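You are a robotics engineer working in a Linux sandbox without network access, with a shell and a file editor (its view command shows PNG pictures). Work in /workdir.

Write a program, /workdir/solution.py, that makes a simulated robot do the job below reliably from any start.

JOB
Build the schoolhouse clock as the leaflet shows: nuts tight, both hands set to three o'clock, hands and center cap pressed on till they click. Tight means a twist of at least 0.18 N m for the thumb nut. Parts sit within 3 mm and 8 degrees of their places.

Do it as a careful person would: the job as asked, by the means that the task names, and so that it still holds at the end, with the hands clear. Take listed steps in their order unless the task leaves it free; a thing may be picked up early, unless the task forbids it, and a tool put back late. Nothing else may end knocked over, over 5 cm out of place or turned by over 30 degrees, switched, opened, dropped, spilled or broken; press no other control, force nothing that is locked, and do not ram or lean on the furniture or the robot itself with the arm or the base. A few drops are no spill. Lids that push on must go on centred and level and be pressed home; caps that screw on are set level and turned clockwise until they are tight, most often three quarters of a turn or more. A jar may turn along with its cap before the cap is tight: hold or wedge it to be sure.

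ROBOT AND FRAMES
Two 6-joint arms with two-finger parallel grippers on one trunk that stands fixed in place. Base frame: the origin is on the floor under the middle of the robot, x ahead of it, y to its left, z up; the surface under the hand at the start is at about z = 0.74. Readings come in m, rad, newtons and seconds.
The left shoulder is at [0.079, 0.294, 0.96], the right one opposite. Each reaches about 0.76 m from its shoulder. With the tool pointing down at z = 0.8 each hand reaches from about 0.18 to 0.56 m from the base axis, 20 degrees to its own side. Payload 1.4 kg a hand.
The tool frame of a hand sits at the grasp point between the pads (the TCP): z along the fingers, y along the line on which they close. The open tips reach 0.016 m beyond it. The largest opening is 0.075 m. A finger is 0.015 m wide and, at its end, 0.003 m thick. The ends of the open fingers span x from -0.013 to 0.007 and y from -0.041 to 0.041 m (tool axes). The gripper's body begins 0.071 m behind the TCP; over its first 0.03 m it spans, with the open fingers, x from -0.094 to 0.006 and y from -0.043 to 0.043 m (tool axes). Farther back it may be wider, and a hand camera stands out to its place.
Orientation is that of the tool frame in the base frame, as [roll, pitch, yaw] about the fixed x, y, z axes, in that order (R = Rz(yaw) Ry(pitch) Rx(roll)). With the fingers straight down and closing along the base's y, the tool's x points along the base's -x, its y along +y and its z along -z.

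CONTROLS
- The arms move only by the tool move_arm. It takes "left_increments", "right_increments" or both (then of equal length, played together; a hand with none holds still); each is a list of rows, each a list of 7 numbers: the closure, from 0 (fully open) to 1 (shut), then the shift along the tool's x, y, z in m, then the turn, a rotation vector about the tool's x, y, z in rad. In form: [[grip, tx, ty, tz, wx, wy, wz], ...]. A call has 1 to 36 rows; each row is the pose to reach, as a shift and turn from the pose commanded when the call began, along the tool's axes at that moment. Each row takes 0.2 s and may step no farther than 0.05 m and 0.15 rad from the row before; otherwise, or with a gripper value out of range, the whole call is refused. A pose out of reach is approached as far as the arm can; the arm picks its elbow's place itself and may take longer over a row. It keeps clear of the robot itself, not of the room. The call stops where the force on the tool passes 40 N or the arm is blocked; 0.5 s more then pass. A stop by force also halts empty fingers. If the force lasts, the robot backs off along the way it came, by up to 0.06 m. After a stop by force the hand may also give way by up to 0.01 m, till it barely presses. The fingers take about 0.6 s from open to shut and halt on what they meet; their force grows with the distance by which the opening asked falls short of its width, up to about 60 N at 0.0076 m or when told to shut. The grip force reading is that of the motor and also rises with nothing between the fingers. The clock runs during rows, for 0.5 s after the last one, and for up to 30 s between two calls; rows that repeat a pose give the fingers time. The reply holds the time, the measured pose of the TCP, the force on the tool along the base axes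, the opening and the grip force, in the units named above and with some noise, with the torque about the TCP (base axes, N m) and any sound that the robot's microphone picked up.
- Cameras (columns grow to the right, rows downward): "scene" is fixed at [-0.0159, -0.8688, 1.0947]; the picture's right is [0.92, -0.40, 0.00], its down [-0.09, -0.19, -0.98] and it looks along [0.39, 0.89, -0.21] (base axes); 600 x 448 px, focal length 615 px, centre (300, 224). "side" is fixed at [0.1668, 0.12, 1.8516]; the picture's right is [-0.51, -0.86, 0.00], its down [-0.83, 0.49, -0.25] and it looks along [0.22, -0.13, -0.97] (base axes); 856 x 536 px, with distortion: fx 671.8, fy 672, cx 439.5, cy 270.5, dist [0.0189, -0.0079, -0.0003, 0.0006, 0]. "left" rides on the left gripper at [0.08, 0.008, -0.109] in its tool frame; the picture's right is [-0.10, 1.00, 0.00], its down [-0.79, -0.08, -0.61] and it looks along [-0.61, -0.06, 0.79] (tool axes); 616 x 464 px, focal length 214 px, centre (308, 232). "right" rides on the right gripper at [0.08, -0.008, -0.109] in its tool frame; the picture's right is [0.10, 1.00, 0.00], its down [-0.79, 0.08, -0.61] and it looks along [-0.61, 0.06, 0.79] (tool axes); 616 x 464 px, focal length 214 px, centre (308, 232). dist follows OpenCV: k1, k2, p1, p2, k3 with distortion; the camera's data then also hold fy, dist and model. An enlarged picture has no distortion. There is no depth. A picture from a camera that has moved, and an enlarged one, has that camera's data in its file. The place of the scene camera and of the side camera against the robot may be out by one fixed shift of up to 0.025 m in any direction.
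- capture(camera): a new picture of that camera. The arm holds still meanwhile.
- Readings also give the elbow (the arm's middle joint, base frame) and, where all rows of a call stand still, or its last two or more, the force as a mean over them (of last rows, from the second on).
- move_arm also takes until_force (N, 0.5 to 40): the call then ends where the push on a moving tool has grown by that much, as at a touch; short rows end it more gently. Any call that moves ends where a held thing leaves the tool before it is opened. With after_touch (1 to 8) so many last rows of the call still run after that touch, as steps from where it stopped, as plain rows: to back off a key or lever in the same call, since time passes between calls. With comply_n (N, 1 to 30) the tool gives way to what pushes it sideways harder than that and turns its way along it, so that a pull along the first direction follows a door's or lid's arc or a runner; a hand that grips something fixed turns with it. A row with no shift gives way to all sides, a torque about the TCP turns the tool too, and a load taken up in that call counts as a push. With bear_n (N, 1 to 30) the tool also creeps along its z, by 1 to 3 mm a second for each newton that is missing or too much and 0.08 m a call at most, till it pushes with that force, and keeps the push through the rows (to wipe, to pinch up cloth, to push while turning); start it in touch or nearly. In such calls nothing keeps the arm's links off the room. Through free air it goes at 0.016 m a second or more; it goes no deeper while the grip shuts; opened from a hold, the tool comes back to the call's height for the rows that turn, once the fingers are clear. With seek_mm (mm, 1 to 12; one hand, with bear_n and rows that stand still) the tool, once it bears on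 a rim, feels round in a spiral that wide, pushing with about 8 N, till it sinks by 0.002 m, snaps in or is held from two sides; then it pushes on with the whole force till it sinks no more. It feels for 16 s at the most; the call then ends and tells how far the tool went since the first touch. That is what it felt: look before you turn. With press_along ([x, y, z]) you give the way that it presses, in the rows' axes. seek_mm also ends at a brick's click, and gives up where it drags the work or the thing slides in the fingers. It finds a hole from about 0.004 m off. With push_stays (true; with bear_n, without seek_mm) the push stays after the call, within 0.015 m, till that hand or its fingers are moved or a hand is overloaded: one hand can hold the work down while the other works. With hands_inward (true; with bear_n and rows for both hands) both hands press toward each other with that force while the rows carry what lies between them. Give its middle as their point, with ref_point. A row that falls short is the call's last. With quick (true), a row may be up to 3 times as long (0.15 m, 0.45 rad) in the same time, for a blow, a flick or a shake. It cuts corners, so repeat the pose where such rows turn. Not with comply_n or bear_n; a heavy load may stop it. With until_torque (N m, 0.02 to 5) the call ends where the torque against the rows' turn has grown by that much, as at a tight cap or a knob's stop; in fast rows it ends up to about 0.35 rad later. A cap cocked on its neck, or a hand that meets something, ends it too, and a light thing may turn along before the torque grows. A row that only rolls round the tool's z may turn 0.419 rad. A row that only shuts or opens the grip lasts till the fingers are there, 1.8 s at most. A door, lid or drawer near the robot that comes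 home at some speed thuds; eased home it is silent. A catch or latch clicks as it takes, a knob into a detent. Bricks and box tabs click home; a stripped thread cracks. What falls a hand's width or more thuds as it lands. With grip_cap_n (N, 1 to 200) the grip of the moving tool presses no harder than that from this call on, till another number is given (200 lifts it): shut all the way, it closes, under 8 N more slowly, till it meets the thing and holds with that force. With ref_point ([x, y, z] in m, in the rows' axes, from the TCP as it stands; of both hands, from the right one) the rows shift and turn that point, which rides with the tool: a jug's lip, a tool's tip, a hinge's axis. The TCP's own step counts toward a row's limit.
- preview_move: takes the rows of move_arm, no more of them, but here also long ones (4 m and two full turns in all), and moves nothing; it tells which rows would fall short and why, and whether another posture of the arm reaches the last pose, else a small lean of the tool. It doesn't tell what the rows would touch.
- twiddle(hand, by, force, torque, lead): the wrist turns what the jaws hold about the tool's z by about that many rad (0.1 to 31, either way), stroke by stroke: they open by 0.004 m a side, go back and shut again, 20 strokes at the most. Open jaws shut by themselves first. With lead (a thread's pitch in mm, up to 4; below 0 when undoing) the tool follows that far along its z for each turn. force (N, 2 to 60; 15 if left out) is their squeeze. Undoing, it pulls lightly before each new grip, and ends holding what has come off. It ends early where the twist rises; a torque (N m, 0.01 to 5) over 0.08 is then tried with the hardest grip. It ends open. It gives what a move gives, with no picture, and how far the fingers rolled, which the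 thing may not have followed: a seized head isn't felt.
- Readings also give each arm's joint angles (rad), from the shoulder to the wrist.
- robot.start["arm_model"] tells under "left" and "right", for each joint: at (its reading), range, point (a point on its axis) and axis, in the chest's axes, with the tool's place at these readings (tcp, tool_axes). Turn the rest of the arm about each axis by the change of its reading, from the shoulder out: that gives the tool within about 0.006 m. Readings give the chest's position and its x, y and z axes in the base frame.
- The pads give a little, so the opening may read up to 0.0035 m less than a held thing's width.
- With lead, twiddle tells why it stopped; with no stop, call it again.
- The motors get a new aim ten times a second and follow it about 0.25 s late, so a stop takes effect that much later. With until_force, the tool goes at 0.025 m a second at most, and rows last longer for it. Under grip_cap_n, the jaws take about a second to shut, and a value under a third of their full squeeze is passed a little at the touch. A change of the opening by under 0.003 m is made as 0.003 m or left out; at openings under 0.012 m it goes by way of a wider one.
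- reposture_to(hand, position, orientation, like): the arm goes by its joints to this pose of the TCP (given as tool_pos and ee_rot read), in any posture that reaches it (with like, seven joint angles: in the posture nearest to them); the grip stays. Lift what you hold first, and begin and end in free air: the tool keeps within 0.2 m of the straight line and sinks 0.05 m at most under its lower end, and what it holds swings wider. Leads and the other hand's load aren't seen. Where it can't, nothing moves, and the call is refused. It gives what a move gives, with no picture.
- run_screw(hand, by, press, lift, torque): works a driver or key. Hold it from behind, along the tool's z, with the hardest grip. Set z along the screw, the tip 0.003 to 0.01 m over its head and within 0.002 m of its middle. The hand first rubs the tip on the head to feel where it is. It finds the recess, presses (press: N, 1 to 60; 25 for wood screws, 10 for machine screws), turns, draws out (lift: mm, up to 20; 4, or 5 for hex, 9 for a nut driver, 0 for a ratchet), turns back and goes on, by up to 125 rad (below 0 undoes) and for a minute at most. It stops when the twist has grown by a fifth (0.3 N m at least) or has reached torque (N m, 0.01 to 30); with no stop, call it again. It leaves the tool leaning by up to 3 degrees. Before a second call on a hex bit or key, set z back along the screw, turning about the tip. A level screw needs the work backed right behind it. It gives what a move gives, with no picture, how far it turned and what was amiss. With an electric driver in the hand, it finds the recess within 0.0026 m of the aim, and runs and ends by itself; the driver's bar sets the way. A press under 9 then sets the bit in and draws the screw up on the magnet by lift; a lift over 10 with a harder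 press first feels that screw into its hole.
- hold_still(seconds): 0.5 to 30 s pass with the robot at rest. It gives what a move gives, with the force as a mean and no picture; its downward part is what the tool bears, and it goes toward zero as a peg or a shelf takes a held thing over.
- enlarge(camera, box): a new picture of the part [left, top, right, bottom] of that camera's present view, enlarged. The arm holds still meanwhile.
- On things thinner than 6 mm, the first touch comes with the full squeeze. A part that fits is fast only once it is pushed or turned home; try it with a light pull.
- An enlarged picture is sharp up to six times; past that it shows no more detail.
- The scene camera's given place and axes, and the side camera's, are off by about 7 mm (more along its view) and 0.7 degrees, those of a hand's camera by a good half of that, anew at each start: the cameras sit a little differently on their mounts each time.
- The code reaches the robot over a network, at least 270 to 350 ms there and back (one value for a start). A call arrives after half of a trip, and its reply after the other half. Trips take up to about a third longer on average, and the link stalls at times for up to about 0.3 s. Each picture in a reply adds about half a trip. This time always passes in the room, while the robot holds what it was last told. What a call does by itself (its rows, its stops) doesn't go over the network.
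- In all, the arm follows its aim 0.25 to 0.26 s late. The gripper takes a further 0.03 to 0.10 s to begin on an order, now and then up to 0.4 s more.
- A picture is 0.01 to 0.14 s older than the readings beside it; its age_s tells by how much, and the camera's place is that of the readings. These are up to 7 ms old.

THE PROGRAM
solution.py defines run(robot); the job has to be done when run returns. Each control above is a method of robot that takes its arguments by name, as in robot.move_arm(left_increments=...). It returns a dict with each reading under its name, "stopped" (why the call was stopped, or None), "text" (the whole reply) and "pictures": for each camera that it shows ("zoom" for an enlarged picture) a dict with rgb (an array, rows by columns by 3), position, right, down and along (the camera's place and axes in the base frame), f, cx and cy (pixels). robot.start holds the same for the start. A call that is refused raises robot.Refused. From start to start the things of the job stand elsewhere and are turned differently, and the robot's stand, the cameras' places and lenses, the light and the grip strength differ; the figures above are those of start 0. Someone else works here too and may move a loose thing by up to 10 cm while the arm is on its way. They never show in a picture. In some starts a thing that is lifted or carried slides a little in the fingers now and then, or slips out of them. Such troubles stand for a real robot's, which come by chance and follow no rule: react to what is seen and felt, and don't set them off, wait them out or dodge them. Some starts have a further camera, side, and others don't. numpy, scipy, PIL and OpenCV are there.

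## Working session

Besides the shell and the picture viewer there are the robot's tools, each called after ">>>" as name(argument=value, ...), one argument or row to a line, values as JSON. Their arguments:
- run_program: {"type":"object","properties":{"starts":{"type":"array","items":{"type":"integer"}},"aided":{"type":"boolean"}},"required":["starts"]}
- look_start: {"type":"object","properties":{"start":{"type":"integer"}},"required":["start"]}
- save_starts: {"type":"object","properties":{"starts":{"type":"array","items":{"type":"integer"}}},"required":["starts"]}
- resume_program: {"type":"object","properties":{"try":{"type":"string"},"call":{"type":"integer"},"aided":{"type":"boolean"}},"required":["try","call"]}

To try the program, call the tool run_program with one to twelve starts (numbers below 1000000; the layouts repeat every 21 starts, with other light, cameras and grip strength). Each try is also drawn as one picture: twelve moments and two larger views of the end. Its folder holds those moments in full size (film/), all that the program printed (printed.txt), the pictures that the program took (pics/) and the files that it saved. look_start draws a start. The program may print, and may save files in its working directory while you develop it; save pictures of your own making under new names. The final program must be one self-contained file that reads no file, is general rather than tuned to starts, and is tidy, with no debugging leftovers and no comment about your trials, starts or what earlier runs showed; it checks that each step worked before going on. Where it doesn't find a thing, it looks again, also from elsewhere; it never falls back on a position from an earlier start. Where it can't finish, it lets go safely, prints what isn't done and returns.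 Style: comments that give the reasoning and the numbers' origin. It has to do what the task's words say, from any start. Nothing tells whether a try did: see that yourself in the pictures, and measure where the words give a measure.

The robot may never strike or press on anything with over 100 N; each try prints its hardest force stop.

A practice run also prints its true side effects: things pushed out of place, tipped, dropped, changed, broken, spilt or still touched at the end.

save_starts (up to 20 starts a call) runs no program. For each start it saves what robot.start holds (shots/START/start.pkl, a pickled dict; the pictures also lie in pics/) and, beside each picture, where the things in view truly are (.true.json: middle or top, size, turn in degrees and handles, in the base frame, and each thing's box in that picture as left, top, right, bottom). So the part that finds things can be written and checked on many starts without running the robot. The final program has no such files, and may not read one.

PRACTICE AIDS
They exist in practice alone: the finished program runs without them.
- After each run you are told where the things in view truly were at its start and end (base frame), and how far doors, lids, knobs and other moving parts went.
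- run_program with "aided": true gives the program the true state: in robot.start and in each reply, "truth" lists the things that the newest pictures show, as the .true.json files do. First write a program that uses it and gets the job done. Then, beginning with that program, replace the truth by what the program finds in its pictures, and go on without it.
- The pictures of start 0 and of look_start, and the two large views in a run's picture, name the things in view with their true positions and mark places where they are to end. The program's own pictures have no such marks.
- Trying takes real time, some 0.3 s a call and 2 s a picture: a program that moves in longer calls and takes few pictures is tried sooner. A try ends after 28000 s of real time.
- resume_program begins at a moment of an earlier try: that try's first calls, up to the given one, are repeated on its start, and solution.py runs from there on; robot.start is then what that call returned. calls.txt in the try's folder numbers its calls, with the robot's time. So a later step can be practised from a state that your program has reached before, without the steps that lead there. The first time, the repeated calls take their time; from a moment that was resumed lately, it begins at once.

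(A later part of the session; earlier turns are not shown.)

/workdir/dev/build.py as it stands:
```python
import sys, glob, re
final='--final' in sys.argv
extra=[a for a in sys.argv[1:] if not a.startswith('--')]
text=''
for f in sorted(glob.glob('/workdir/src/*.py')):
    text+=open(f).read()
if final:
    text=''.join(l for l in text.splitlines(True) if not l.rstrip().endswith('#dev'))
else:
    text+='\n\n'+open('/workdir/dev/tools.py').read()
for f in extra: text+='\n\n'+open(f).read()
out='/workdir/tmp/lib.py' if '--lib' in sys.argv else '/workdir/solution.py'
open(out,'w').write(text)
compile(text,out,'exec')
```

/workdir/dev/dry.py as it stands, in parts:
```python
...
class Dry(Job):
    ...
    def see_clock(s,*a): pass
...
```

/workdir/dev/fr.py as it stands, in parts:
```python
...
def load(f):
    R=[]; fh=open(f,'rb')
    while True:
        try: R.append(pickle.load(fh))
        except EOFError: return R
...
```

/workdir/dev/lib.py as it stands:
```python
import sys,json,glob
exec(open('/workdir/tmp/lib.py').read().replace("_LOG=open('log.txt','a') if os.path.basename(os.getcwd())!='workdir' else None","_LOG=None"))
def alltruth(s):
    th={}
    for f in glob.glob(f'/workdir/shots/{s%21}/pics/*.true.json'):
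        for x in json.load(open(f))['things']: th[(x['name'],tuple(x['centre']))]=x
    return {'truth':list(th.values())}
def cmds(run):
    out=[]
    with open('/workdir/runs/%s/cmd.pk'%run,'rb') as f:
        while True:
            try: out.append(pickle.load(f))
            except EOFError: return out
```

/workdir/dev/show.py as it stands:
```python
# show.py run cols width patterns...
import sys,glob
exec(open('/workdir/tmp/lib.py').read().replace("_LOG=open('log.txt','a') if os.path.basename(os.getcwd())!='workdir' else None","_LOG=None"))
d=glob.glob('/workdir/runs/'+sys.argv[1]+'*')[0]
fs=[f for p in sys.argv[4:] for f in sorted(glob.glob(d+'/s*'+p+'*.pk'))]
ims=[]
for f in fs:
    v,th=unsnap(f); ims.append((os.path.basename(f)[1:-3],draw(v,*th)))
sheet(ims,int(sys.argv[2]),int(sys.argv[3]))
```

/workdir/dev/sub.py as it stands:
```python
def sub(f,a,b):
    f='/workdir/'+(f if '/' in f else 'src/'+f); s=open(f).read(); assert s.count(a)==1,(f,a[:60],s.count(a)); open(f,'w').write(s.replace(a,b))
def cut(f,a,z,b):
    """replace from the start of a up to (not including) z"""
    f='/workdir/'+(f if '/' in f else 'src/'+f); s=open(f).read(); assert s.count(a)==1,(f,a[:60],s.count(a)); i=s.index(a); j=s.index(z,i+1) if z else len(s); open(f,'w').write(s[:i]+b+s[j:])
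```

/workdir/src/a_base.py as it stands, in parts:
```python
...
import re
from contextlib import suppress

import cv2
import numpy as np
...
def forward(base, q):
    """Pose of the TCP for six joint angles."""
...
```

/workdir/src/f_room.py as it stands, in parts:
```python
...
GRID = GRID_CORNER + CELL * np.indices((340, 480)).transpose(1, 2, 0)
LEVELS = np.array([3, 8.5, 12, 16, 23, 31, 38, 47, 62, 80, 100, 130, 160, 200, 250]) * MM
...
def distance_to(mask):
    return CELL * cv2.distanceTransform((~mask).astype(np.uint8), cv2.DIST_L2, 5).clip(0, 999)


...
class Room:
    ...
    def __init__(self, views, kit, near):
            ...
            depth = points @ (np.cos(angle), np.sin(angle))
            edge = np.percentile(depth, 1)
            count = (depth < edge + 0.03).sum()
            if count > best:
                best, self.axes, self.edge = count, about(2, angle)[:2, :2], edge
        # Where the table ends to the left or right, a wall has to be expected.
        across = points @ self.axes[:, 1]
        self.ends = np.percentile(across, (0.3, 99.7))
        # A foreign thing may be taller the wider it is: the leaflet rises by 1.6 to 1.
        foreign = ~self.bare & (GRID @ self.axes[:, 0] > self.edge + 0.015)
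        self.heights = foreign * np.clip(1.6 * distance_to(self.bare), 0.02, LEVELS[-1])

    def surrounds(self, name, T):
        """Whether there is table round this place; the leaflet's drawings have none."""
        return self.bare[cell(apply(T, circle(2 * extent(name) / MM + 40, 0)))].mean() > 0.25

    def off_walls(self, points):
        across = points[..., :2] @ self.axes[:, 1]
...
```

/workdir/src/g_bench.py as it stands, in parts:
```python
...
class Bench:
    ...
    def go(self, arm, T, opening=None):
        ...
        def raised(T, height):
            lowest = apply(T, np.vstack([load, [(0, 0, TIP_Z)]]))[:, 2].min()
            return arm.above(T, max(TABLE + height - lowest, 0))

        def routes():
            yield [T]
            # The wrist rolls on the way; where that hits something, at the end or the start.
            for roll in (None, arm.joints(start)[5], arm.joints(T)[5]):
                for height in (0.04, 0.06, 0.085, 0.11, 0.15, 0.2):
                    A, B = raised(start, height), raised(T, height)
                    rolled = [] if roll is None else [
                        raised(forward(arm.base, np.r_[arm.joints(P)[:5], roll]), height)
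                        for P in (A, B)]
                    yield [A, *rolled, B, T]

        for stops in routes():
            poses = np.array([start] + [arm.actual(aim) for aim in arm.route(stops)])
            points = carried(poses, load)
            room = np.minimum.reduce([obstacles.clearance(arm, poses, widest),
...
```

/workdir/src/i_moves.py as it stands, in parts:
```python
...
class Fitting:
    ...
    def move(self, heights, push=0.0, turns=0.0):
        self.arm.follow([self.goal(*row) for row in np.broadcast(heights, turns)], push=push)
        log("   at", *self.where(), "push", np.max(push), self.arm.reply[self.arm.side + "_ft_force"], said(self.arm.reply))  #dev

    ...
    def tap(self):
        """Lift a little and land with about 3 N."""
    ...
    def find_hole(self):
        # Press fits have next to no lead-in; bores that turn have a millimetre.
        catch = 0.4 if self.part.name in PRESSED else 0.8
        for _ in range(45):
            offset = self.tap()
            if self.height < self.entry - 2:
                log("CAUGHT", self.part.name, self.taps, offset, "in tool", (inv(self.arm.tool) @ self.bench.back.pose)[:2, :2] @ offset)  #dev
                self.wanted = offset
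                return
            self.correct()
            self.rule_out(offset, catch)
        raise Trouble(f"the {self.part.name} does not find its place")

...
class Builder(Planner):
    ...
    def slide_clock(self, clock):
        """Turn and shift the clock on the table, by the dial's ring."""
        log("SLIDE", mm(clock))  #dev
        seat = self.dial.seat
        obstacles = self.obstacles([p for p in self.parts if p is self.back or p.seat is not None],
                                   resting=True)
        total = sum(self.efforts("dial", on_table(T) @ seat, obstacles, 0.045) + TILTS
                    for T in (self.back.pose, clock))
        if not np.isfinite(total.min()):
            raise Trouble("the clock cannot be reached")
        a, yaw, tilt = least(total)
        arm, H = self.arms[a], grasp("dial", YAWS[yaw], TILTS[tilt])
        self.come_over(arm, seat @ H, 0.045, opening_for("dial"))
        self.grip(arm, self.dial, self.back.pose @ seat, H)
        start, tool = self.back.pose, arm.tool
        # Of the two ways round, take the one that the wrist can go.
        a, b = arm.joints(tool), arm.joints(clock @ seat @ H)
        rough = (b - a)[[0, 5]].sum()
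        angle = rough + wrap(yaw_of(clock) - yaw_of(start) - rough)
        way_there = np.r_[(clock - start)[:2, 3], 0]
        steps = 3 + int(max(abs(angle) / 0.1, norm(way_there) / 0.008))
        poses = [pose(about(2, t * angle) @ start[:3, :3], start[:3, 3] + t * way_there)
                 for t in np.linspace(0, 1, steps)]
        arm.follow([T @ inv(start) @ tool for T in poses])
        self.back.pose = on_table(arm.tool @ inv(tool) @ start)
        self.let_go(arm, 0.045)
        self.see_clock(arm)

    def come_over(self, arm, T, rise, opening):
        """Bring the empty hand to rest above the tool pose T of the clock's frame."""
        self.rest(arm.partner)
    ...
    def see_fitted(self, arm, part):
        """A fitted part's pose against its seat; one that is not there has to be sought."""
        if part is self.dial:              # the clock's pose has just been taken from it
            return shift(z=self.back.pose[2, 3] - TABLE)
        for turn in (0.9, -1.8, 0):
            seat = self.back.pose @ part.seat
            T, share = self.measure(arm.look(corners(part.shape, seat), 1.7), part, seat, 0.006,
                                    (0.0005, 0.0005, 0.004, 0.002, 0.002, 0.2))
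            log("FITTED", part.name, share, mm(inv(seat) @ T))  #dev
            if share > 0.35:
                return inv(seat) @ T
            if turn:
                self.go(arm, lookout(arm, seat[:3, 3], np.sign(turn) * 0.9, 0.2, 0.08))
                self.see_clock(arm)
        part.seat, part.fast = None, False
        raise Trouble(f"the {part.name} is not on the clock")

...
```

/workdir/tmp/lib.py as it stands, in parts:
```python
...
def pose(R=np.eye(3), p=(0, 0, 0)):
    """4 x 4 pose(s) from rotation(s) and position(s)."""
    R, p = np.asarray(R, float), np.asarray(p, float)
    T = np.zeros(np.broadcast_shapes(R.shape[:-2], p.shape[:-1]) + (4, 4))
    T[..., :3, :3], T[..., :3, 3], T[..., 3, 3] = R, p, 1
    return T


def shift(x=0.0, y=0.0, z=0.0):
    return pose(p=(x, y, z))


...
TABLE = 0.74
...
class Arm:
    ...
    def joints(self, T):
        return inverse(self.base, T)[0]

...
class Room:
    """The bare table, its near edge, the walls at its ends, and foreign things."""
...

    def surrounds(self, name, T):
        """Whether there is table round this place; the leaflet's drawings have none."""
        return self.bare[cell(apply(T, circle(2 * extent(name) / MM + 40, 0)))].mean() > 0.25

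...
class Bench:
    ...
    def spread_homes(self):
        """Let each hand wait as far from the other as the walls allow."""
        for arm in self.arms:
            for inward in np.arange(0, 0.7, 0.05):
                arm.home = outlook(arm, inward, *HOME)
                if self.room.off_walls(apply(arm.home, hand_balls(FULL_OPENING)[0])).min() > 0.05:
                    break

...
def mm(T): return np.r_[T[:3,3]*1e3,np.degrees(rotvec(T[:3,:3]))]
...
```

```bash
cd /workdir; sed -n 140,164p runs/040_start60/log.txt | tr -s ' ' | cut -c1-150; ls runs/040_start60 | grep hourgear | tr '\n' ' '; python3 dev/show.py 040_start60 4 440 032?_*hourgear 033?_*hourgear
```

```text
 312.2 FITTED double gear 0.781 [ 0.24 0.14 -0.14 -0.04 0.05 12.55]
 312.2 ===== 2 calls 197 cpu 10.5
 312.2 PLAN hour gear pick 0.000678 seat 0.195 direct 0.223 staged inf
 312.2 PICK hour gear right 0 0
 312.2 go right 1 2 [ 482.34 -161.17 810.5 17.05 -179.19 -0. ]
 315.9 locate hour gear 0.946 [ 481.71 -160. 739.21 0.19 -0.04 11.46] moved [-0.64 1.17 -0.79]
 318.3 locate hour gear 0.919 [ 482.06 -159.32 739.41 0.35 -0.08 11.49] moved [0.36 0.68 0.21]
 321.4 close in [ 0.8 0.81 -0. ]
 322.6 grip hour gear 19.6
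 324.1 load hour gear 0.962 0.788 19.6 change [ 0.29 0.1 0. 0.06 -0.1 -0.07] in tool [ 0.79 0.1 24.99]
 324.1 go right 3 2 [375.12 -49.44 842.02 71.6 164.99 0.03]
 329.8 clock 0.953 [374.17 -47.8 741.29 0.09 0.19 -46.93]
 329.8 tipped? 0.807 0.81 [ 0.05 -0.01 0.09 0.11 -0.46 11.21]
 329.8 load hour gear 0.807 0.76 19.6 change [ 0.04 -0.02 -0.02 0.02 -0.09 11.19] in tool [ 0.75 0.08 25.01]
 334.2 at [ 0.12 -0.61] 61.7 0 push 0 [-1.0, -0.1, 0.3] 
 335.8 at [-0.44 -0.71] 51.3 0 push 0 [0.6, -0.2, -1.0] 
 335.8 clock 0.933 [374.01 -47.98 741.71 0.11 0.16 -46.97]
 335.8 tipped? 0.47 0.528 [-0.28 -0.09 2.09 -1.49 8.78 -0.13]
 335.8 load hour gear 0.47 0.481 19.4 change [ 0.06 -0.02 0. 0.01 -0.05 -0.11] in tool [ 0.73 0.09 24.99]
 339.6 at [ 0.21 -1.11] 40.7 0 push 2 [0.3, -0.2, 0.6] 
 339.6 CAUGHT hour gear 1 [ 0.21 -1.11] in tool [-0.21 -1.11]
 341.2 at [-0.34 -0.25] 39.8 0 push 0 [-1.1, -0.9, 3.3] 
 342.7 at [-0.11 -0.44] 39.9 0 push 2 [1.7, 1.5, 3.7] 
 344.1 at [-0.08 -0.62] 39.9 0 push 2 [0.5, 0.5, 1.8] 
 345.6 at [ 0.45 -1.04] 36.7 0 push 2 [-0.7, -0.3, 1.4] 
s0073_018_spothourgear.pk s0073_019_spothourgear.pk s0315_077_hourgear.pk s0318_078_hourgear.pk s0324_079_hourgear.pk s0329_081_hourgear.pk s0329_082_hourgear.pk s0335_084_hourgear.pk s0335_085_hourgear.pk s0355_087_hourgear.pk 
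```

View /workdir/tmp/m.png

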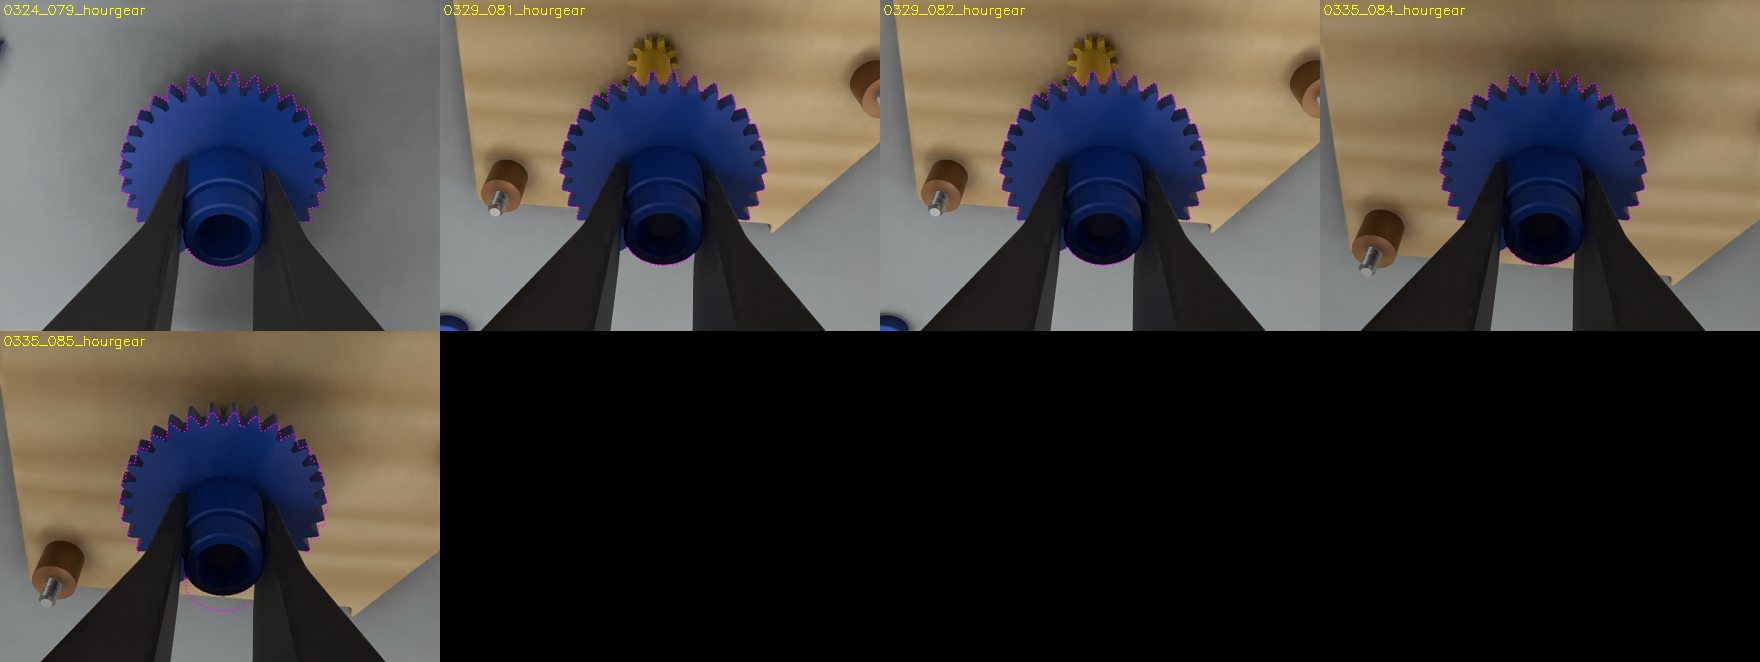

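```bash
cd /workdir; PYTHONPATH=dev python3 - <<'EOF'
from sub import *
sub('src/i_moves.py','''        for _ in range(45):
            offset = self.tap()
            if self.height < self.entry - 2:
''','''        # The part's height in the fingers may be 4 mm out, so only a longer drop counts.
        inside = self.entry - min(5.5, 0.55 * (self.entry - self.final))
        for _ in range(45):
            offset = self.tap()
            if inside < self.height < self.entry - 1.5:
                self.move([inside - 1.5] * 2, 2)
            if self.height < inside:
''')
sub('src/i_moves.py','''            return shift(z=self.back.pose[2, 3] - TABLE)
''','''            return np.eye(4)
''')
sub('src/i_moves.py','''        self.see_clock(arm)
        T = self.see_fitted(arm, part)
        if T[2, 3] > (0.006 if part is self.dial else 0.003):
''','''        level = self.back.pose[2, 3]
        self.see_clock(arm)
        T = self.see_fitted(arm, part)
        if (self.back.pose[2, 3] - level if part is self.dial else T[2, 3]) > 0.003:
''')
sub('src/f_room.py','''        # A foreign thing may be taller the wider it is: the leaflet rises by 1.6 to 1.
        foreign = ~self.bare & (GRID @ self.axes[:, 0] > self.edge + 0.015)
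        self.heights = foreign * np.clip(1.6 * distance_to(self.bare), 0.02, LEVELS[-1])
''','''        # A foreign thing may be taller the wider it is: the leaflet rises by 1.6 to 1.
        foreign = ~self.bare & (GRID @ self.axes[:, 0] > self.edge + 0.015)
        self.heights = foreign * np.clip(1.6 * distance_to(self.bare), 0.02, LEVELS[-1])
        # It is a tent, and keeps its height right up to its two ends.
        ridge, (i, j) = np.zeros((9, 9), np.uint8), np.round(4 * self.axes[:, 1]).astype(int)
        cv2.line(ridge, (4 - j, 4 - i), (4 + j, 4 + i), 1)
        for _ in range(10):
            self.heights = foreign * cv2.dilate(self.heights, ridge)
''')
EOF
python3 dev/build.py --lib; cat dev/dryall.sh; tail -22 dev/dry.py; ls runs/*/cp-1.pkl | tr '\n' ' '
```

```text
#!/bin/bash
cd /workdir; python3 dev/build.py --lib; ls ${@:-runs/037*/cp-1.pkl runs/036*/cp-1.pkl} | OMP_NUM_THREADS=1 xargs -P 2 -n 3 python3 dev/dry.py
        F=Fitting(s,arm,part,place,(turn or 0)+more); s.go(arm,F.goal(hover)); part.seat=shift(*np.r_[place,final]*MM)@spin(F.turn); arm.load=None; part.done=True
    def slide_clock(s,clock): out.append('TURN%d'%np.degrees(wrap(yaw_of(clock)-yaw_of(s.back.pose)))); s.back.pose=clock
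    def hold_down(s,arm,T): s.rest(arm.partner); s.go(arm,shift(z=.025)@s.back.pose@T,0); out.append('gap%.0f'%(s.best_gap*1e3))
    def start_nut(s,F): s.go(F.arm,F.goal(F.hover)); F.part.seat=shift(*np.r_[F.place,28]*MM); F.arm.load=None
    def screw_down(s,*a): pass
    def let_go(s,*a): pass
    def see_clock(s,*a): pass
    def inspect(s,arm,part): part.done=True
    def attempt(s,step,*a): s.shunned=[]; step(*a)
    def finish(s):
        for a in s.arms: s.rest(a)
Arm.rise=Arm.ease=lambda *a: None
for f in [a for a in sys.argv[1:] if a[0]!='-']:
    S=pickle.load(open(f,'rb')); job=Dry(R); out.clear(); t=time.time()
    for a,d in zip(job.arms,S['arms']): a.flaws=d['flaws']; put_at(a,a.home)
    for p,d in zip(job.parts,S['parts']): p.pose=d[1] if isinstance(d,tuple) else d['pose']
    if S['room'] is None: continue
    job.room=Room.__new__(Room); job.room.__dict__.update(S['room'])
    job.spread_homes()
    try: job.build()
    except Trouble as e: out.append('TROUBLE '+str(e))
    print(f.split('/')[1],' '.join(out),'%.0fs'%(time.time()-t),flush=True)
runs/026_start0/cp-1.pkl runs/026_start12/cp-1.pkl runs/026_start3/cp-1.pkl runs/027_start0/cp-1.pkl runs/027_start12/cp-1.pkl runs/029_start12/cp-1.pkl runs/029_start3/cp-1.pkl runs/030_start12/cp-1.pkl runs/030_start3/cp-1.pkl runs/036_start21/cp-1.pkl runs/036_start22/cp-1.pkl runs/036_start23/cp-1.pkl runs/036_start24/cp-1.pkl runs/036_start25/cp-1.pkl runs/036_start27/cp-1.pkl runs/037_start26/cp-1.pkl runs/037_start28/cp-1.pkl runs/037_start29/cp-1.pkl runs/037_start30/cp-1.pkl runs/037_start31/cp-1.pkl runs/037_start32/cp-1.pkl runs/037_start34/cp-1.pkl runs/037_start35/cp-1.pkl runs/037_start36/cp-1.pkl runs/037_start37/cp-1.pkl runs/037_start38/cp-1.pkl runs/037_start39/cp-1.pkl runs/038_start23/cp-1.pkl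 runs/038_start26/cp-1.pkl runs/038_start27/cp-1.pkl runs/038_start28/cp-1.pkl runs/038_start38/cp-1.pkl runs/038_start39/cp-1.pkl runs/039_start23/cp-1.pkl runs/039_start26/cp-1.pkl runs/039_start28/cp-1.pkl runs/039_start40/cp-1.pkl runs/040_start41/cp-1.pkl runs/040_start43/cp-1.pkl runs/040_start44/cp-1.pkl runs/040_start47/cp-1.pkl runs/040_start48/cp-1.pkl runs/040_start49/cp-1.pkl runs/040_start54/cp-1.pkl runs/040_start57/cp-1.pkl runs/040_start58/cp-1.pkl runs/040_start59/cp-1.pkl runs/040_start60/cp-1.pkl runs/040_start61/cp-1.pkl 
```

```bash
cd /workdir; PYTHONPATH=dev python3 - <<'EOF'
from sub import *
s=open('src/f_room.py').read()
a=s.index('        # A foreign thing may be taller'); b=s.index('    def surrounds')
s=s[:a]+'''        self.heights = self.foreign_heights()

    def foreign_heights(self):
        """A foreign thing may be taller the wider it is: the leaflet rises by 1.6 to 1."""
        foreign = ~self.bare & (GRID @ self.axes[:, 0] > self.edge + 0.015)
        heights = foreign * np.clip(1.6 * distance_to(self.bare), 0.02, LEVELS[-1])
        # It is a tent, which keeps its height right up to its two ends.
        ridge, (i, j) = np.zeros((9, 9), np.uint8), np.round(4 * self.axes[:, 1]).astype(int)
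        cv2.line(ridge, (4 - j, 4 - i), (4 + j, 4 + i), 1)
        for _ in range(10):
            heights = foreign * cv2.dilate(heights, ridge)
        return heights

'''+s[b:]
open('src/f_room.py','w').write(s)
sub('dev/dry.py',"job.spread_homes()","job.room.heights=job.room.foreign_heights(); job.spread_homes()")
EOF
python3 dev/build.py --lib; python3 - <<'EOF'
exec(open('/workdir/tmp/lib.py').read())
import pickle,glob
ims=[]
for f in sorted(glob.glob('runs/040*/cp-1.pkl')):
    S=pickle.load(open(f,'rb'))
    room=Room.__new__(Room); room.__dict__.update(S['room']); h=room.foreign_heights()
    im=np.dstack([room.bare*110,room.bare*60+h/0.25*255,h/0.25*255]).astype(np.uint8)
    im=np.ascontiguousarray(im[::-1,::-1][40:]); cv2.putText(im,f[14:16],(5,20),0,.6,(255,255,255),2); ims.append(im)
cv2.imwrite('tmp/m.png',np.vstack([np.hstack(ims[i:i+4]) for i in (0,4,8)]))
EOF
dev/dryall.sh runs/040*/cp-1.pkl runs/037*/cp-1.pkl 2>&1 | cut -c1-260
```

```text
037_start26 D:Rdrag60 st(0.34,-0.10) c0.8 n0.35 f0.49 mg:R0> n:R0> hh:R0> B:R0> mg:R0 dg:R0 hg:R0 D:R8 
   !go-1020 [16/35 room 0 need 20 ball load at [ 722. -297.  935.] d 0 ends 26 29 wall [-0.39  0.58]]
   end[ 454. -504.  787.] TROUBLE there is no clear way 3s
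037_start30 st(0.35,0.12) c0.1 n0.34 f0.51 B:L0> mg:L4 dg:L4 hg:R0 D:L0 n:R0 gap42 n:L0 gap39 n:R0> n:L0 gap38 hh:L0 mh:L0 c:R7> c:L0 5s
037_start31 st(0.35,0.10) c0.0 n0.35 f0.49 B:L0> mg:R6 dg:R4 hg:L4 D:L0 n:L0 gap40 n:R0 gap29 TURN119 n:L0 gap39 hh:R4> hh:L0 mh:L0 c:R0 4s
037_start28 D:Ldrag60 st(0.36,-0.09) c0.5 n0.37 f0.49 n:R0> n:R0> B:R6> mg:R0 dg:R0 hg:R0 D:L8 n:R0 gap39 n:R0> n:L0 gap28 TURN-104 n:R0 gap39 hh:R0 mh:L4> mh:R0 c:L0 6s
037_start29 st(0.36,0.09) c0.3 n0.37 f0.49 n:L0> B:L0> mg:R0 dg:L6 hg:R6 D:L2 n:L0 gap43 n:R0 gap36 TURN90 n:R0 gap38 hh:L0 mh:L0 c:L0 4s
037_start32 st(0.36,-0.06) c0.5 n0.38 f0.47 dg:R0> c:R0> B:L0> mg:L7 dg:R0 hg:R0 D:L2 n:R0 gap36 TURN45 n:L0 gap41 n:R6> n:R0 gap34 hh:R6> hh:R0 mh:L0 c:R0 7s
037_start34 st(0.41,0.11) c1.4 n0.40 f0.54 mg:L0> n:L0> n:L0> hh:L4> B:L6> mg:L0 dg:L0 hg:R6 D:L2 n:L0 gap39 n:L0 gap22 TURN90 n:R2> n:L0 gap41 hh:L0> hh:L0 mh:L0 c:L0 6s
037_start37 st(0.40,0.06) c0.6 n0.41 f0.49 n:L0> mh:L0> B:L4> mg:R2 dg:R2 hg:R6 D:L2 n:L0 gap38 TURN-45 n:R0 gap43 n:R7> n:L0 gap37 hh:L0 mh:L0 c:R4> c:L0 6s
037_start35 st(0.36,0.04) c0.2 n0.40 f0.45 dg:L0> B:L0> mg:L0 dg:L0 hg:R0 D:L0 n:R0 gap29 TURN45 n:R0> n:L0 gap40 TURN59 n:R6> n:R0 gap39 hh:R4> hh:R0 mh:L0 c:R0 7s
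037_start38 hg:Rdrag45 n:Rdrag130 mh:Ldrag45 st(0.43,0.08) c2.2 n0.43 f0.53 n:L0> hh:L0> B:L4> mg:R4 dg:R4 hg:R8 D:L4 TURN59 n:L0 gap43 TURN45 n:R8> n:R0 gap36 TURN119 n:R7> n:L0 gap39 hh:L0> hh:L0 mh:L0 c:R0> c:L0 9s
037_start36 st(0.39,0.03) c1.0 n0.43 f0.46 n:L0> mh:R0> B:L4> mg:R0 dg:L7 hg:R6 D:L0 n:L0 gap43 n:R8> n:R0 gap33 n:R7> n:R0 gap36 hh:R0 mh:R0 c:R0 4s
040_start41 st(0.41,0.09) c0.2 n0.40 f0.52 B:L0> mg:L0 dg:R6 hg:L0 D:L0 n:L0 gap28 TURN45 n:L0 gap43 n:R0 gap33 hh:R0 mh:L4> mh:L0 c:R6> c:L0 5s
037_start39 hh:Rdrag130 st(0.39,-0.09) c0.6 n0.39 f0.51 hg:R0> mh:R0> B:R4> mg:R8> mg:R0 dg:R0 hg:R0 D:L4 n:R0 gap36 TURN59 n:L0 gap43 n:R0 gap37 hh:R7> hh:R0 mh:R0 c:L0 6s
040_start43 st(0.41,-0.07) c0.9 n0.41 f0.51 n:R0> n:R0> c:L0> B:L6> mg:R4 dg:L6 hg:R4 D:L0 n:R0 gap40 n:L0 gap24 TURN119 n:R0 gap38 hh:R0 mh:L0> mh:R0 c:R0 5s
040_start47 D:Rdrag60 st(0.34,-0.10) c0.8 n0.35 f0.49 mg:R0> n:R0> hh:R0> B:R0> mg:R0 dg:R0 hg:R0 D:R8> D:R0 n:R0 gap43 n:R0> n:L0 gap33 TURN-120 n:R0 gap38 hh:R0 mh:L0> mh:R0 c:R0 6s
040_start44 st(0.41,0.09) c0.9 n0.40 f0.52 mg:L0> n:L0> hh:L0> B:L0> mg:L0 dg:L7 hg:L6 D:L0 n:L0 gap37 TURN75 n:L0 gap43 n:R8> n:R0 gap34 hh:L0 mh:L0 c:R6> c:L0 6s
040_start48 st(0.36,-0.06) c0.5 n0.38 f0.47 n:R0> hh:R0> B:L2> mg:R0 dg:R4 hg:R0 D:L2 n:R0 gap43 n:R0> n:L0 gap39 TURN-45 n:R0> n:L0 gap38 hh:R0 mh:L0 c:R7> c:R0 6s
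040_start49 D:Ldrag60 st(0.36,-0.09) c0.5 n0.37 f0.49 n:R0> n:R0> B:R6> mg:R0 dg:R0 hg:R0 D:L8> D:L2 n:R0> n:L0 gap28 n:R0 gap36 TURN-104 n:R0 gap39 hh:R0 mh:L4> mh:R0 c:L0 6s
040_start54 st(0.39,-0.05) c0.3 n0.41 f0.48 n:R0> B:L2> mg:R0 dg:R0 hg:R0 D:L0 TURN59 n:R0 gap43 n:R0> n:L0 gap39 TURN-120 n:R4> n:R0 gap39 hh:R0 mh:L4> mh:R0 c:R0 7s
040_start57 st(0.41,-0.09) c0.9 n0.40 f0.52 mg:R2> n:R0> mh:R0> B:L4> mg:R0 dg:L7 hg:R6 D:L4 n:R0 gap39 n:R0 gap36 n:R7> n:L0 gap42 hh:R0 mh:R0 c:R0 4s
040_start59 hg:Rdrag45 n:Rdrag130 st(0.43,0.08) c2.2 n0.43 f0.53 n:L0> hh:L0> B:L4> mg:R4 dg:R4 hg:R8 D:L4 TURN59 n:L0 gap43 TURN45 n:R8> n:R0 gap36 TURN104 n:R8> n:L0 gap39 hh:L0> hh:L0 mh:L0 c:R0> c:L0 9s
040_start58 st(0.40,0.06) c0.6 n0.41 f0.49 n:L0> mh:L0> B:L4> mg:R2 dg:R2 hg:R6 D:L2 n:L0 gap38 TURN-45 n:R0 gap43 n:R7> n:L0 gap37 hh:L0 mh:L0 c:R4> c:L0 6s
040_start60 hh:Rdrag100 st(0.39,-0.04) c0.6 n0.41 f0.48 n:R2> mh:R0> B:L4> mg:R8 dg:R0 hg:R0 D:L2 n:R0 gap38 TURN29 n:R0> n:L0 gap41 n:R0 gap32 hh:R7> hh:R0 mh:R0 c:L0 6s
040_start61 hg:Rdrag80 st(0.41,-0.06) c0.9 n0.42 f0.50 n:R0> n:R0> hh:R2> B:L4> mg:R4 dg:R8 hg:R7 D:L2 TURN-29 n:R0 gap43 n:L0 gap36 TURN-59 n:R0> n:L0 gap37 hh:R0 mh:L0 c:R0 7s
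```

View /workdir/tmp/m.png

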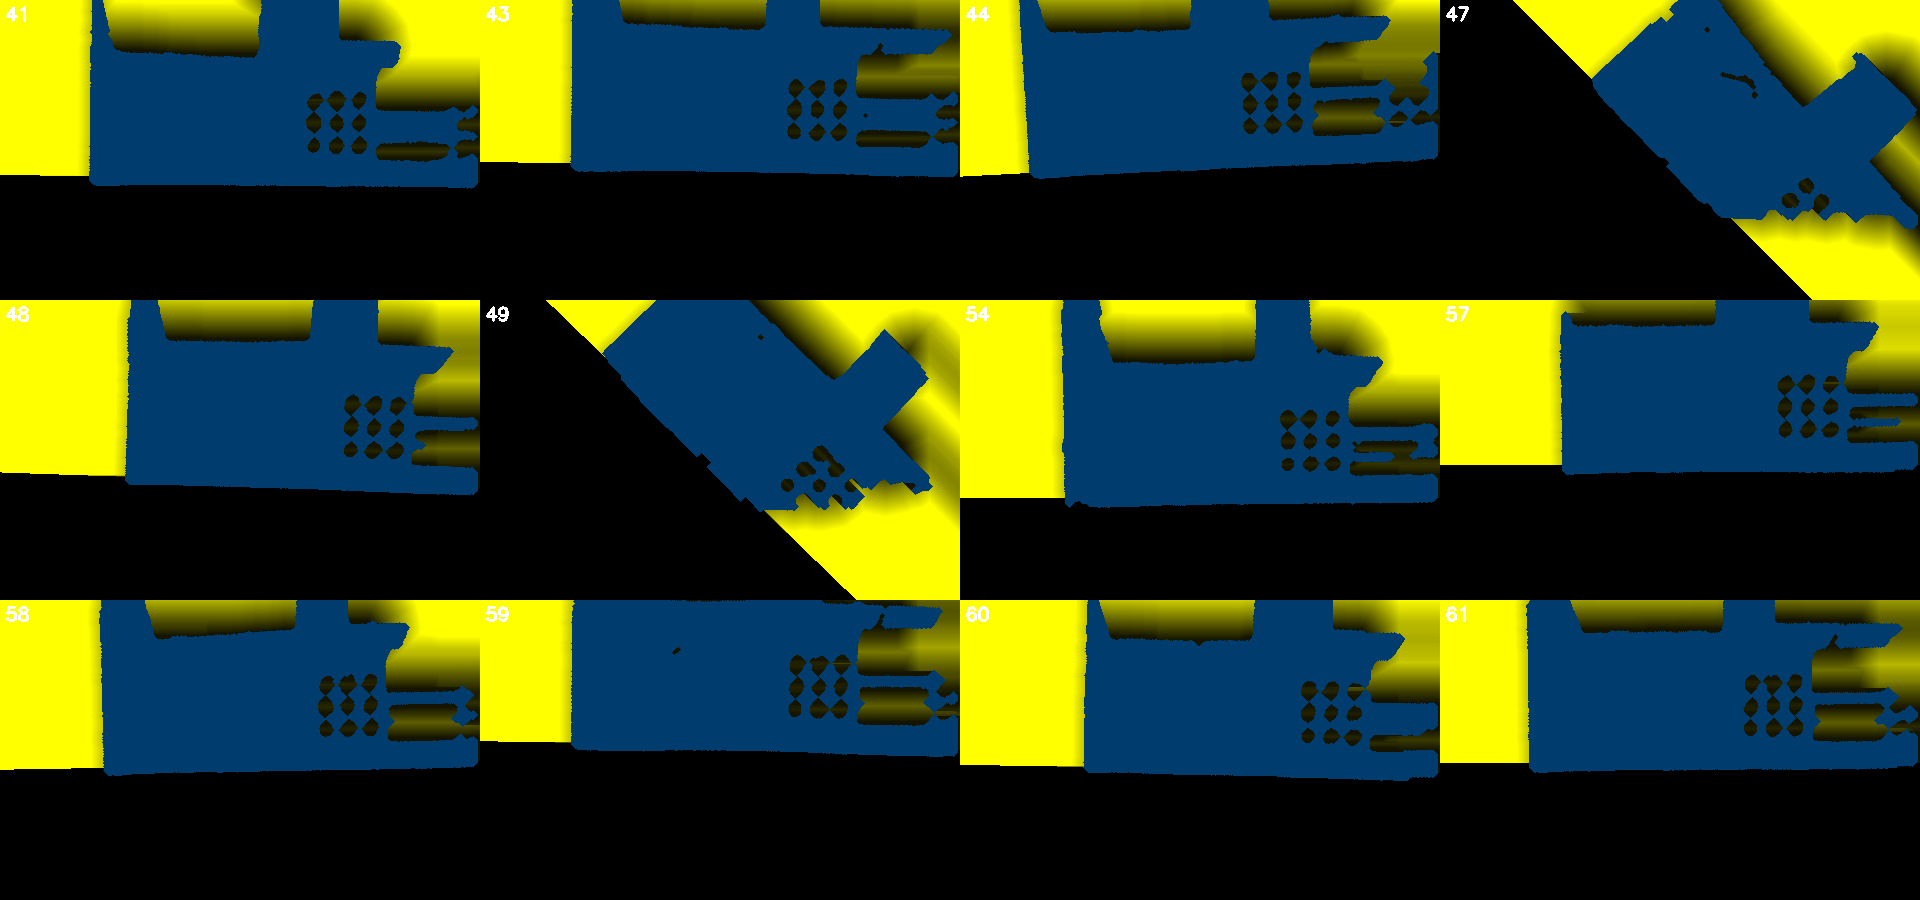

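```bash
cd /workdir; PYTHONPATH=dev python3 - <<'EOF'
from sub import *
sub('src/g_bench.py','''            # The wrist rolls on the way; where that hits something, at the end or the start.
            for roll in (None, arm.joints(start)[5], arm.joints(T)[5]):
                for height in (0.04, 0.06, 0.085, 0.11, 0.15, 0.2):
                    A, B = raised(start, height), raised(T, height)
                    rolled = [] if roll is None else [
                        raised(forward(arm.base, np.r_[arm.joints(P)[:5], roll]), height)
                        for P in (A, B)]
                    yield [A, *rolled, B, T]
''','''            # The wrist rolls on the way; where that hits something, at the end or the
            # start.  Failing that, the arm is drawn in by a quarter for its swing.
            for inward, roll, height in product(
                    (0, 0.25), (None, arm.joints(start)[5], arm.joints(T)[5]),
                    (0.04, 0.06, 0.085, 0.11, 0.15, 0.2)):
                A, B = swing = raised(start, height), raised(T, height)
                if roll is not None:
                    swing = [forward(arm.base, np.r_[arm.joints(P)[:5], roll]) for P in swing]
                swing = [raised(shift(*inward * (arm.base - P[:3, 3])[:2]) @ P, height)
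                         for P in swing]
                yield [A, *(swing if inward or roll is not None else []), B, T]
''')
sub('src/a_base.py','from contextlib import suppress\n','from contextlib import suppress\nfrom itertools import product\n')
EOF
dev/dryall.sh runs/0{37,38,39}*start26/cp-1.pkl runs/040*start4[79]/cp-1.pkl runs/036*/cp-1.pkl 2>&1 | cut -c1-260; python3 dev/build.py
```

```text
036_start24 st(0.39,0.10) c0.2 n0.38 f0.52 B:L0> mg:L6 dg:L6 hg:R4 D:L2 n:L0 gap43 n:R0 gap36 TURN75 n:L4> n:R0 gap39 hh:R7> hh:L0 mh:L0 c:L0 5s
036_start21 st(0.36,0.04) c0.8 n0.40 f0.45 dg:L0> n:L0> mh:L0> B:L0> mg:R0 dg:L0 hg:L6 D:L0 TURN45 n:L0 gap42 n:R0 gap38 TURN75 n:R6> n:R0 gap39 hh:R4> hh:L0 mh:L0> mh:L0 c:R0 10s
036_start25 st(0.41,0.11) c0.6 n0.40 f0.54 n:L0> B:L0> mg:L4 dg:L6 hg:L6 D:L0 n:L0 gap39 n:R0 gap26 TURN45 n:L0 gap38 hh:R7 
   !go-15 [26/31 room 5 need 20 ball [ -44.    0. -195.] at [ 304.  161. 1021.] d 5 ends 13 25 wall [-0.72  0.45]]
   end[340. 246. 784.]> hh:L0 mh:L0 c:R8> c:L0 5s
036_start22 st(0.40,-0.07) c0.6 n0.41 f0.50 n:R0> n:R0> B:L6> mg:L0 dg:L6 hg:R4 D:L0 n:R0 gap43 n:L0 gap33 TURN-90 n:R0> n:L0 gap39 hh:R0 mh:L0 c:R0 4s
036_start27 c:Ldrag60 st(0.37,-0.05) c0.5 n0.39 f0.47 n:R0> hh:R2> B:L0> mg:R2 dg:R4 hg:R4 D:L2 n:R0 gap42 n:R0> n:L0 gap37 TURN-59 n:R0> n:L0 gap38 hh:R0 mh:L0 c:R7> c:R0 7s
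036_start23 st(0.41,0.09) c0.9 n0.40 f0.52 mg:L0> n:L0> hh:L0> B:L0> mg:L0 dg:L7 hg:L6 D:L0 n:L0 gap37 TURN75 n:L0 gap43 n:R6> n:R0 gap34 hh:L0 mh:L0 TROUBLE the cap cannot be reached 6s
037_start26 D:Rdrag60 st(0.34,-0.10) c0.8 n0.35 f0.49 mg:R0> n:R0> hh:R0> B:R0> mg:R0 dg:R0 hg:R0 D:R8> D:R0 n:R0 gap43 n:R0> n:L0 gap33 TURN-120 n:R0 gap38 hh:R0 mh:L0> mh:R0 c:R0 7s
040_start47 D:Rdrag60 st(0.34,-0.10) c0.8 n0.35 f0.49 mg:R0> n:R0> hh:R0> B:R0> mg:R0 dg:R0 hg:R0 D:R8> D:R0 n:R0 gap43 n:R0> n:L0 gap33 TURN-120 n:R0 gap38 hh:R0 mh:L0> mh:R0 c:R0 6s
038_start26 D:Rdrag60 st(0.35,-0.10) c0.8 n0.35 f0.49 mg:R0> n:R0> hh:R0> B:R0> mg:R0 dg:R0 hg:R0 D:R8> D:R0 n:R0 gap43 n:R0> n:L0 gap38 TURN-135 n:R0 gap38 hh:R0 mh:L0> mh:R0 c:R0 7s
040_start49 D:Ldrag60 st(0.36,-0.09) c0.5 n0.37 f0.49 n:R0> n:R0> B:R6> mg:R0 dg:R0 hg:R0 D:L8> D:L2 n:R0> n:L0 gap28 n:R0 gap36 TURN-104 n:R0 gap39 hh:R0 mh:L4> mh:R0 c:L0 6s
039_start26 D:Rdrag60 st(0.35,-0.10) c1.0 n0.35 f0.49 mg:R0> n:R0> n:R0> hh:R0> B:R0> mg:R0 dg:R0 hg:R0 D:R8 n:R0 gap43 n:R0> n:L0 gap38 TURN-135 n:R0 gap38 hh:R0 mh:L0> mh:R0 c:R0 6s
```

```bash
cd /workdir; python3 dev/dry.py -v runs/036_start23/cp-1.pkl | tail -8 | cut -c1-200; python3 - <<'EOF'
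exec(open('/workdir/tmp/lib.py').read())
import pickle
for f in ('runs/036_start23','runs/038_start23','runs/040_start44'):
    S=pickle.load(open(f+'/cp-1.pkl','rb')); p=S['parts'][-1]; print(mm(p[1] if isinstance(p,tuple) else p['pose']))
EOF
python3 dev/dry.py runs/03[89]_start23/cp-1.pkl | cut -c1-260; python3 dev/build.py
```

```text
   0.0 go left 3 2 [342.   -48.   788.3   75.96 163.19   0.  ]
   0.0 go left 3 2 [405.    90.   836.5   29.77 177.52   0.  ]
   0.0 PLAN minute hand pick 0.00013 seat 0.00157 direct 0.411 staged inf
   0.0 go left 3 2 [ 391.27  315.52  788.3    89.14 -156.38   -0.  ]
   0.0 go left 3 2 [405.    90.   836.5  146.58 104.48   0.  ]
   0.0 PLAN cap pick inf seat 0.0846 direct inf staged inf
   0.0 DRAG? cap inf inf
036_start23 st(0.41,0.09) c0.9 n0.40 f0.52 mg:L0> n:L0> hh:L0> B:L0> mg:L0 dg:L7 hg:L6 D:L0 n:L0 gap37 TURN75 n:L0 gap43 n:R6> n:R0 gap34 hh:L0 mh:L0 TROUBLE the cap cannot be reached 6s
[820.81 410.68 740.     0.     0.     4.83]
[596.71 -61.75 740.     0.     0.     1.05]
[592.86 -67.82 740.     0.     0.    -0.57]
038_start23 st(0.40,0.09) c1.0 n0.40 f0.51 mg:L0> n:L0> hh:L0> B:L0> mg:L0 dg:L7 hg:L6 D:L0 n:L0 gap37 TURN-59 n:R0 gap43 n:R8> n:L0 gap38 hh:L0 mh:L0 c:R6> c:L0 7s
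039_start23 st(0.40,0.09) c1.0 n0.40 f0.51 mg:L0> n:L0> hh:L0> B:L0> mg:L0 dg:L7 hg:L6 D:L0 n:L0 gap37 TURN-59 n:R0 gap43 n:R7> n:L0 gap38 hh:L0 mh:L0 c:R6> c:L0 7s
```

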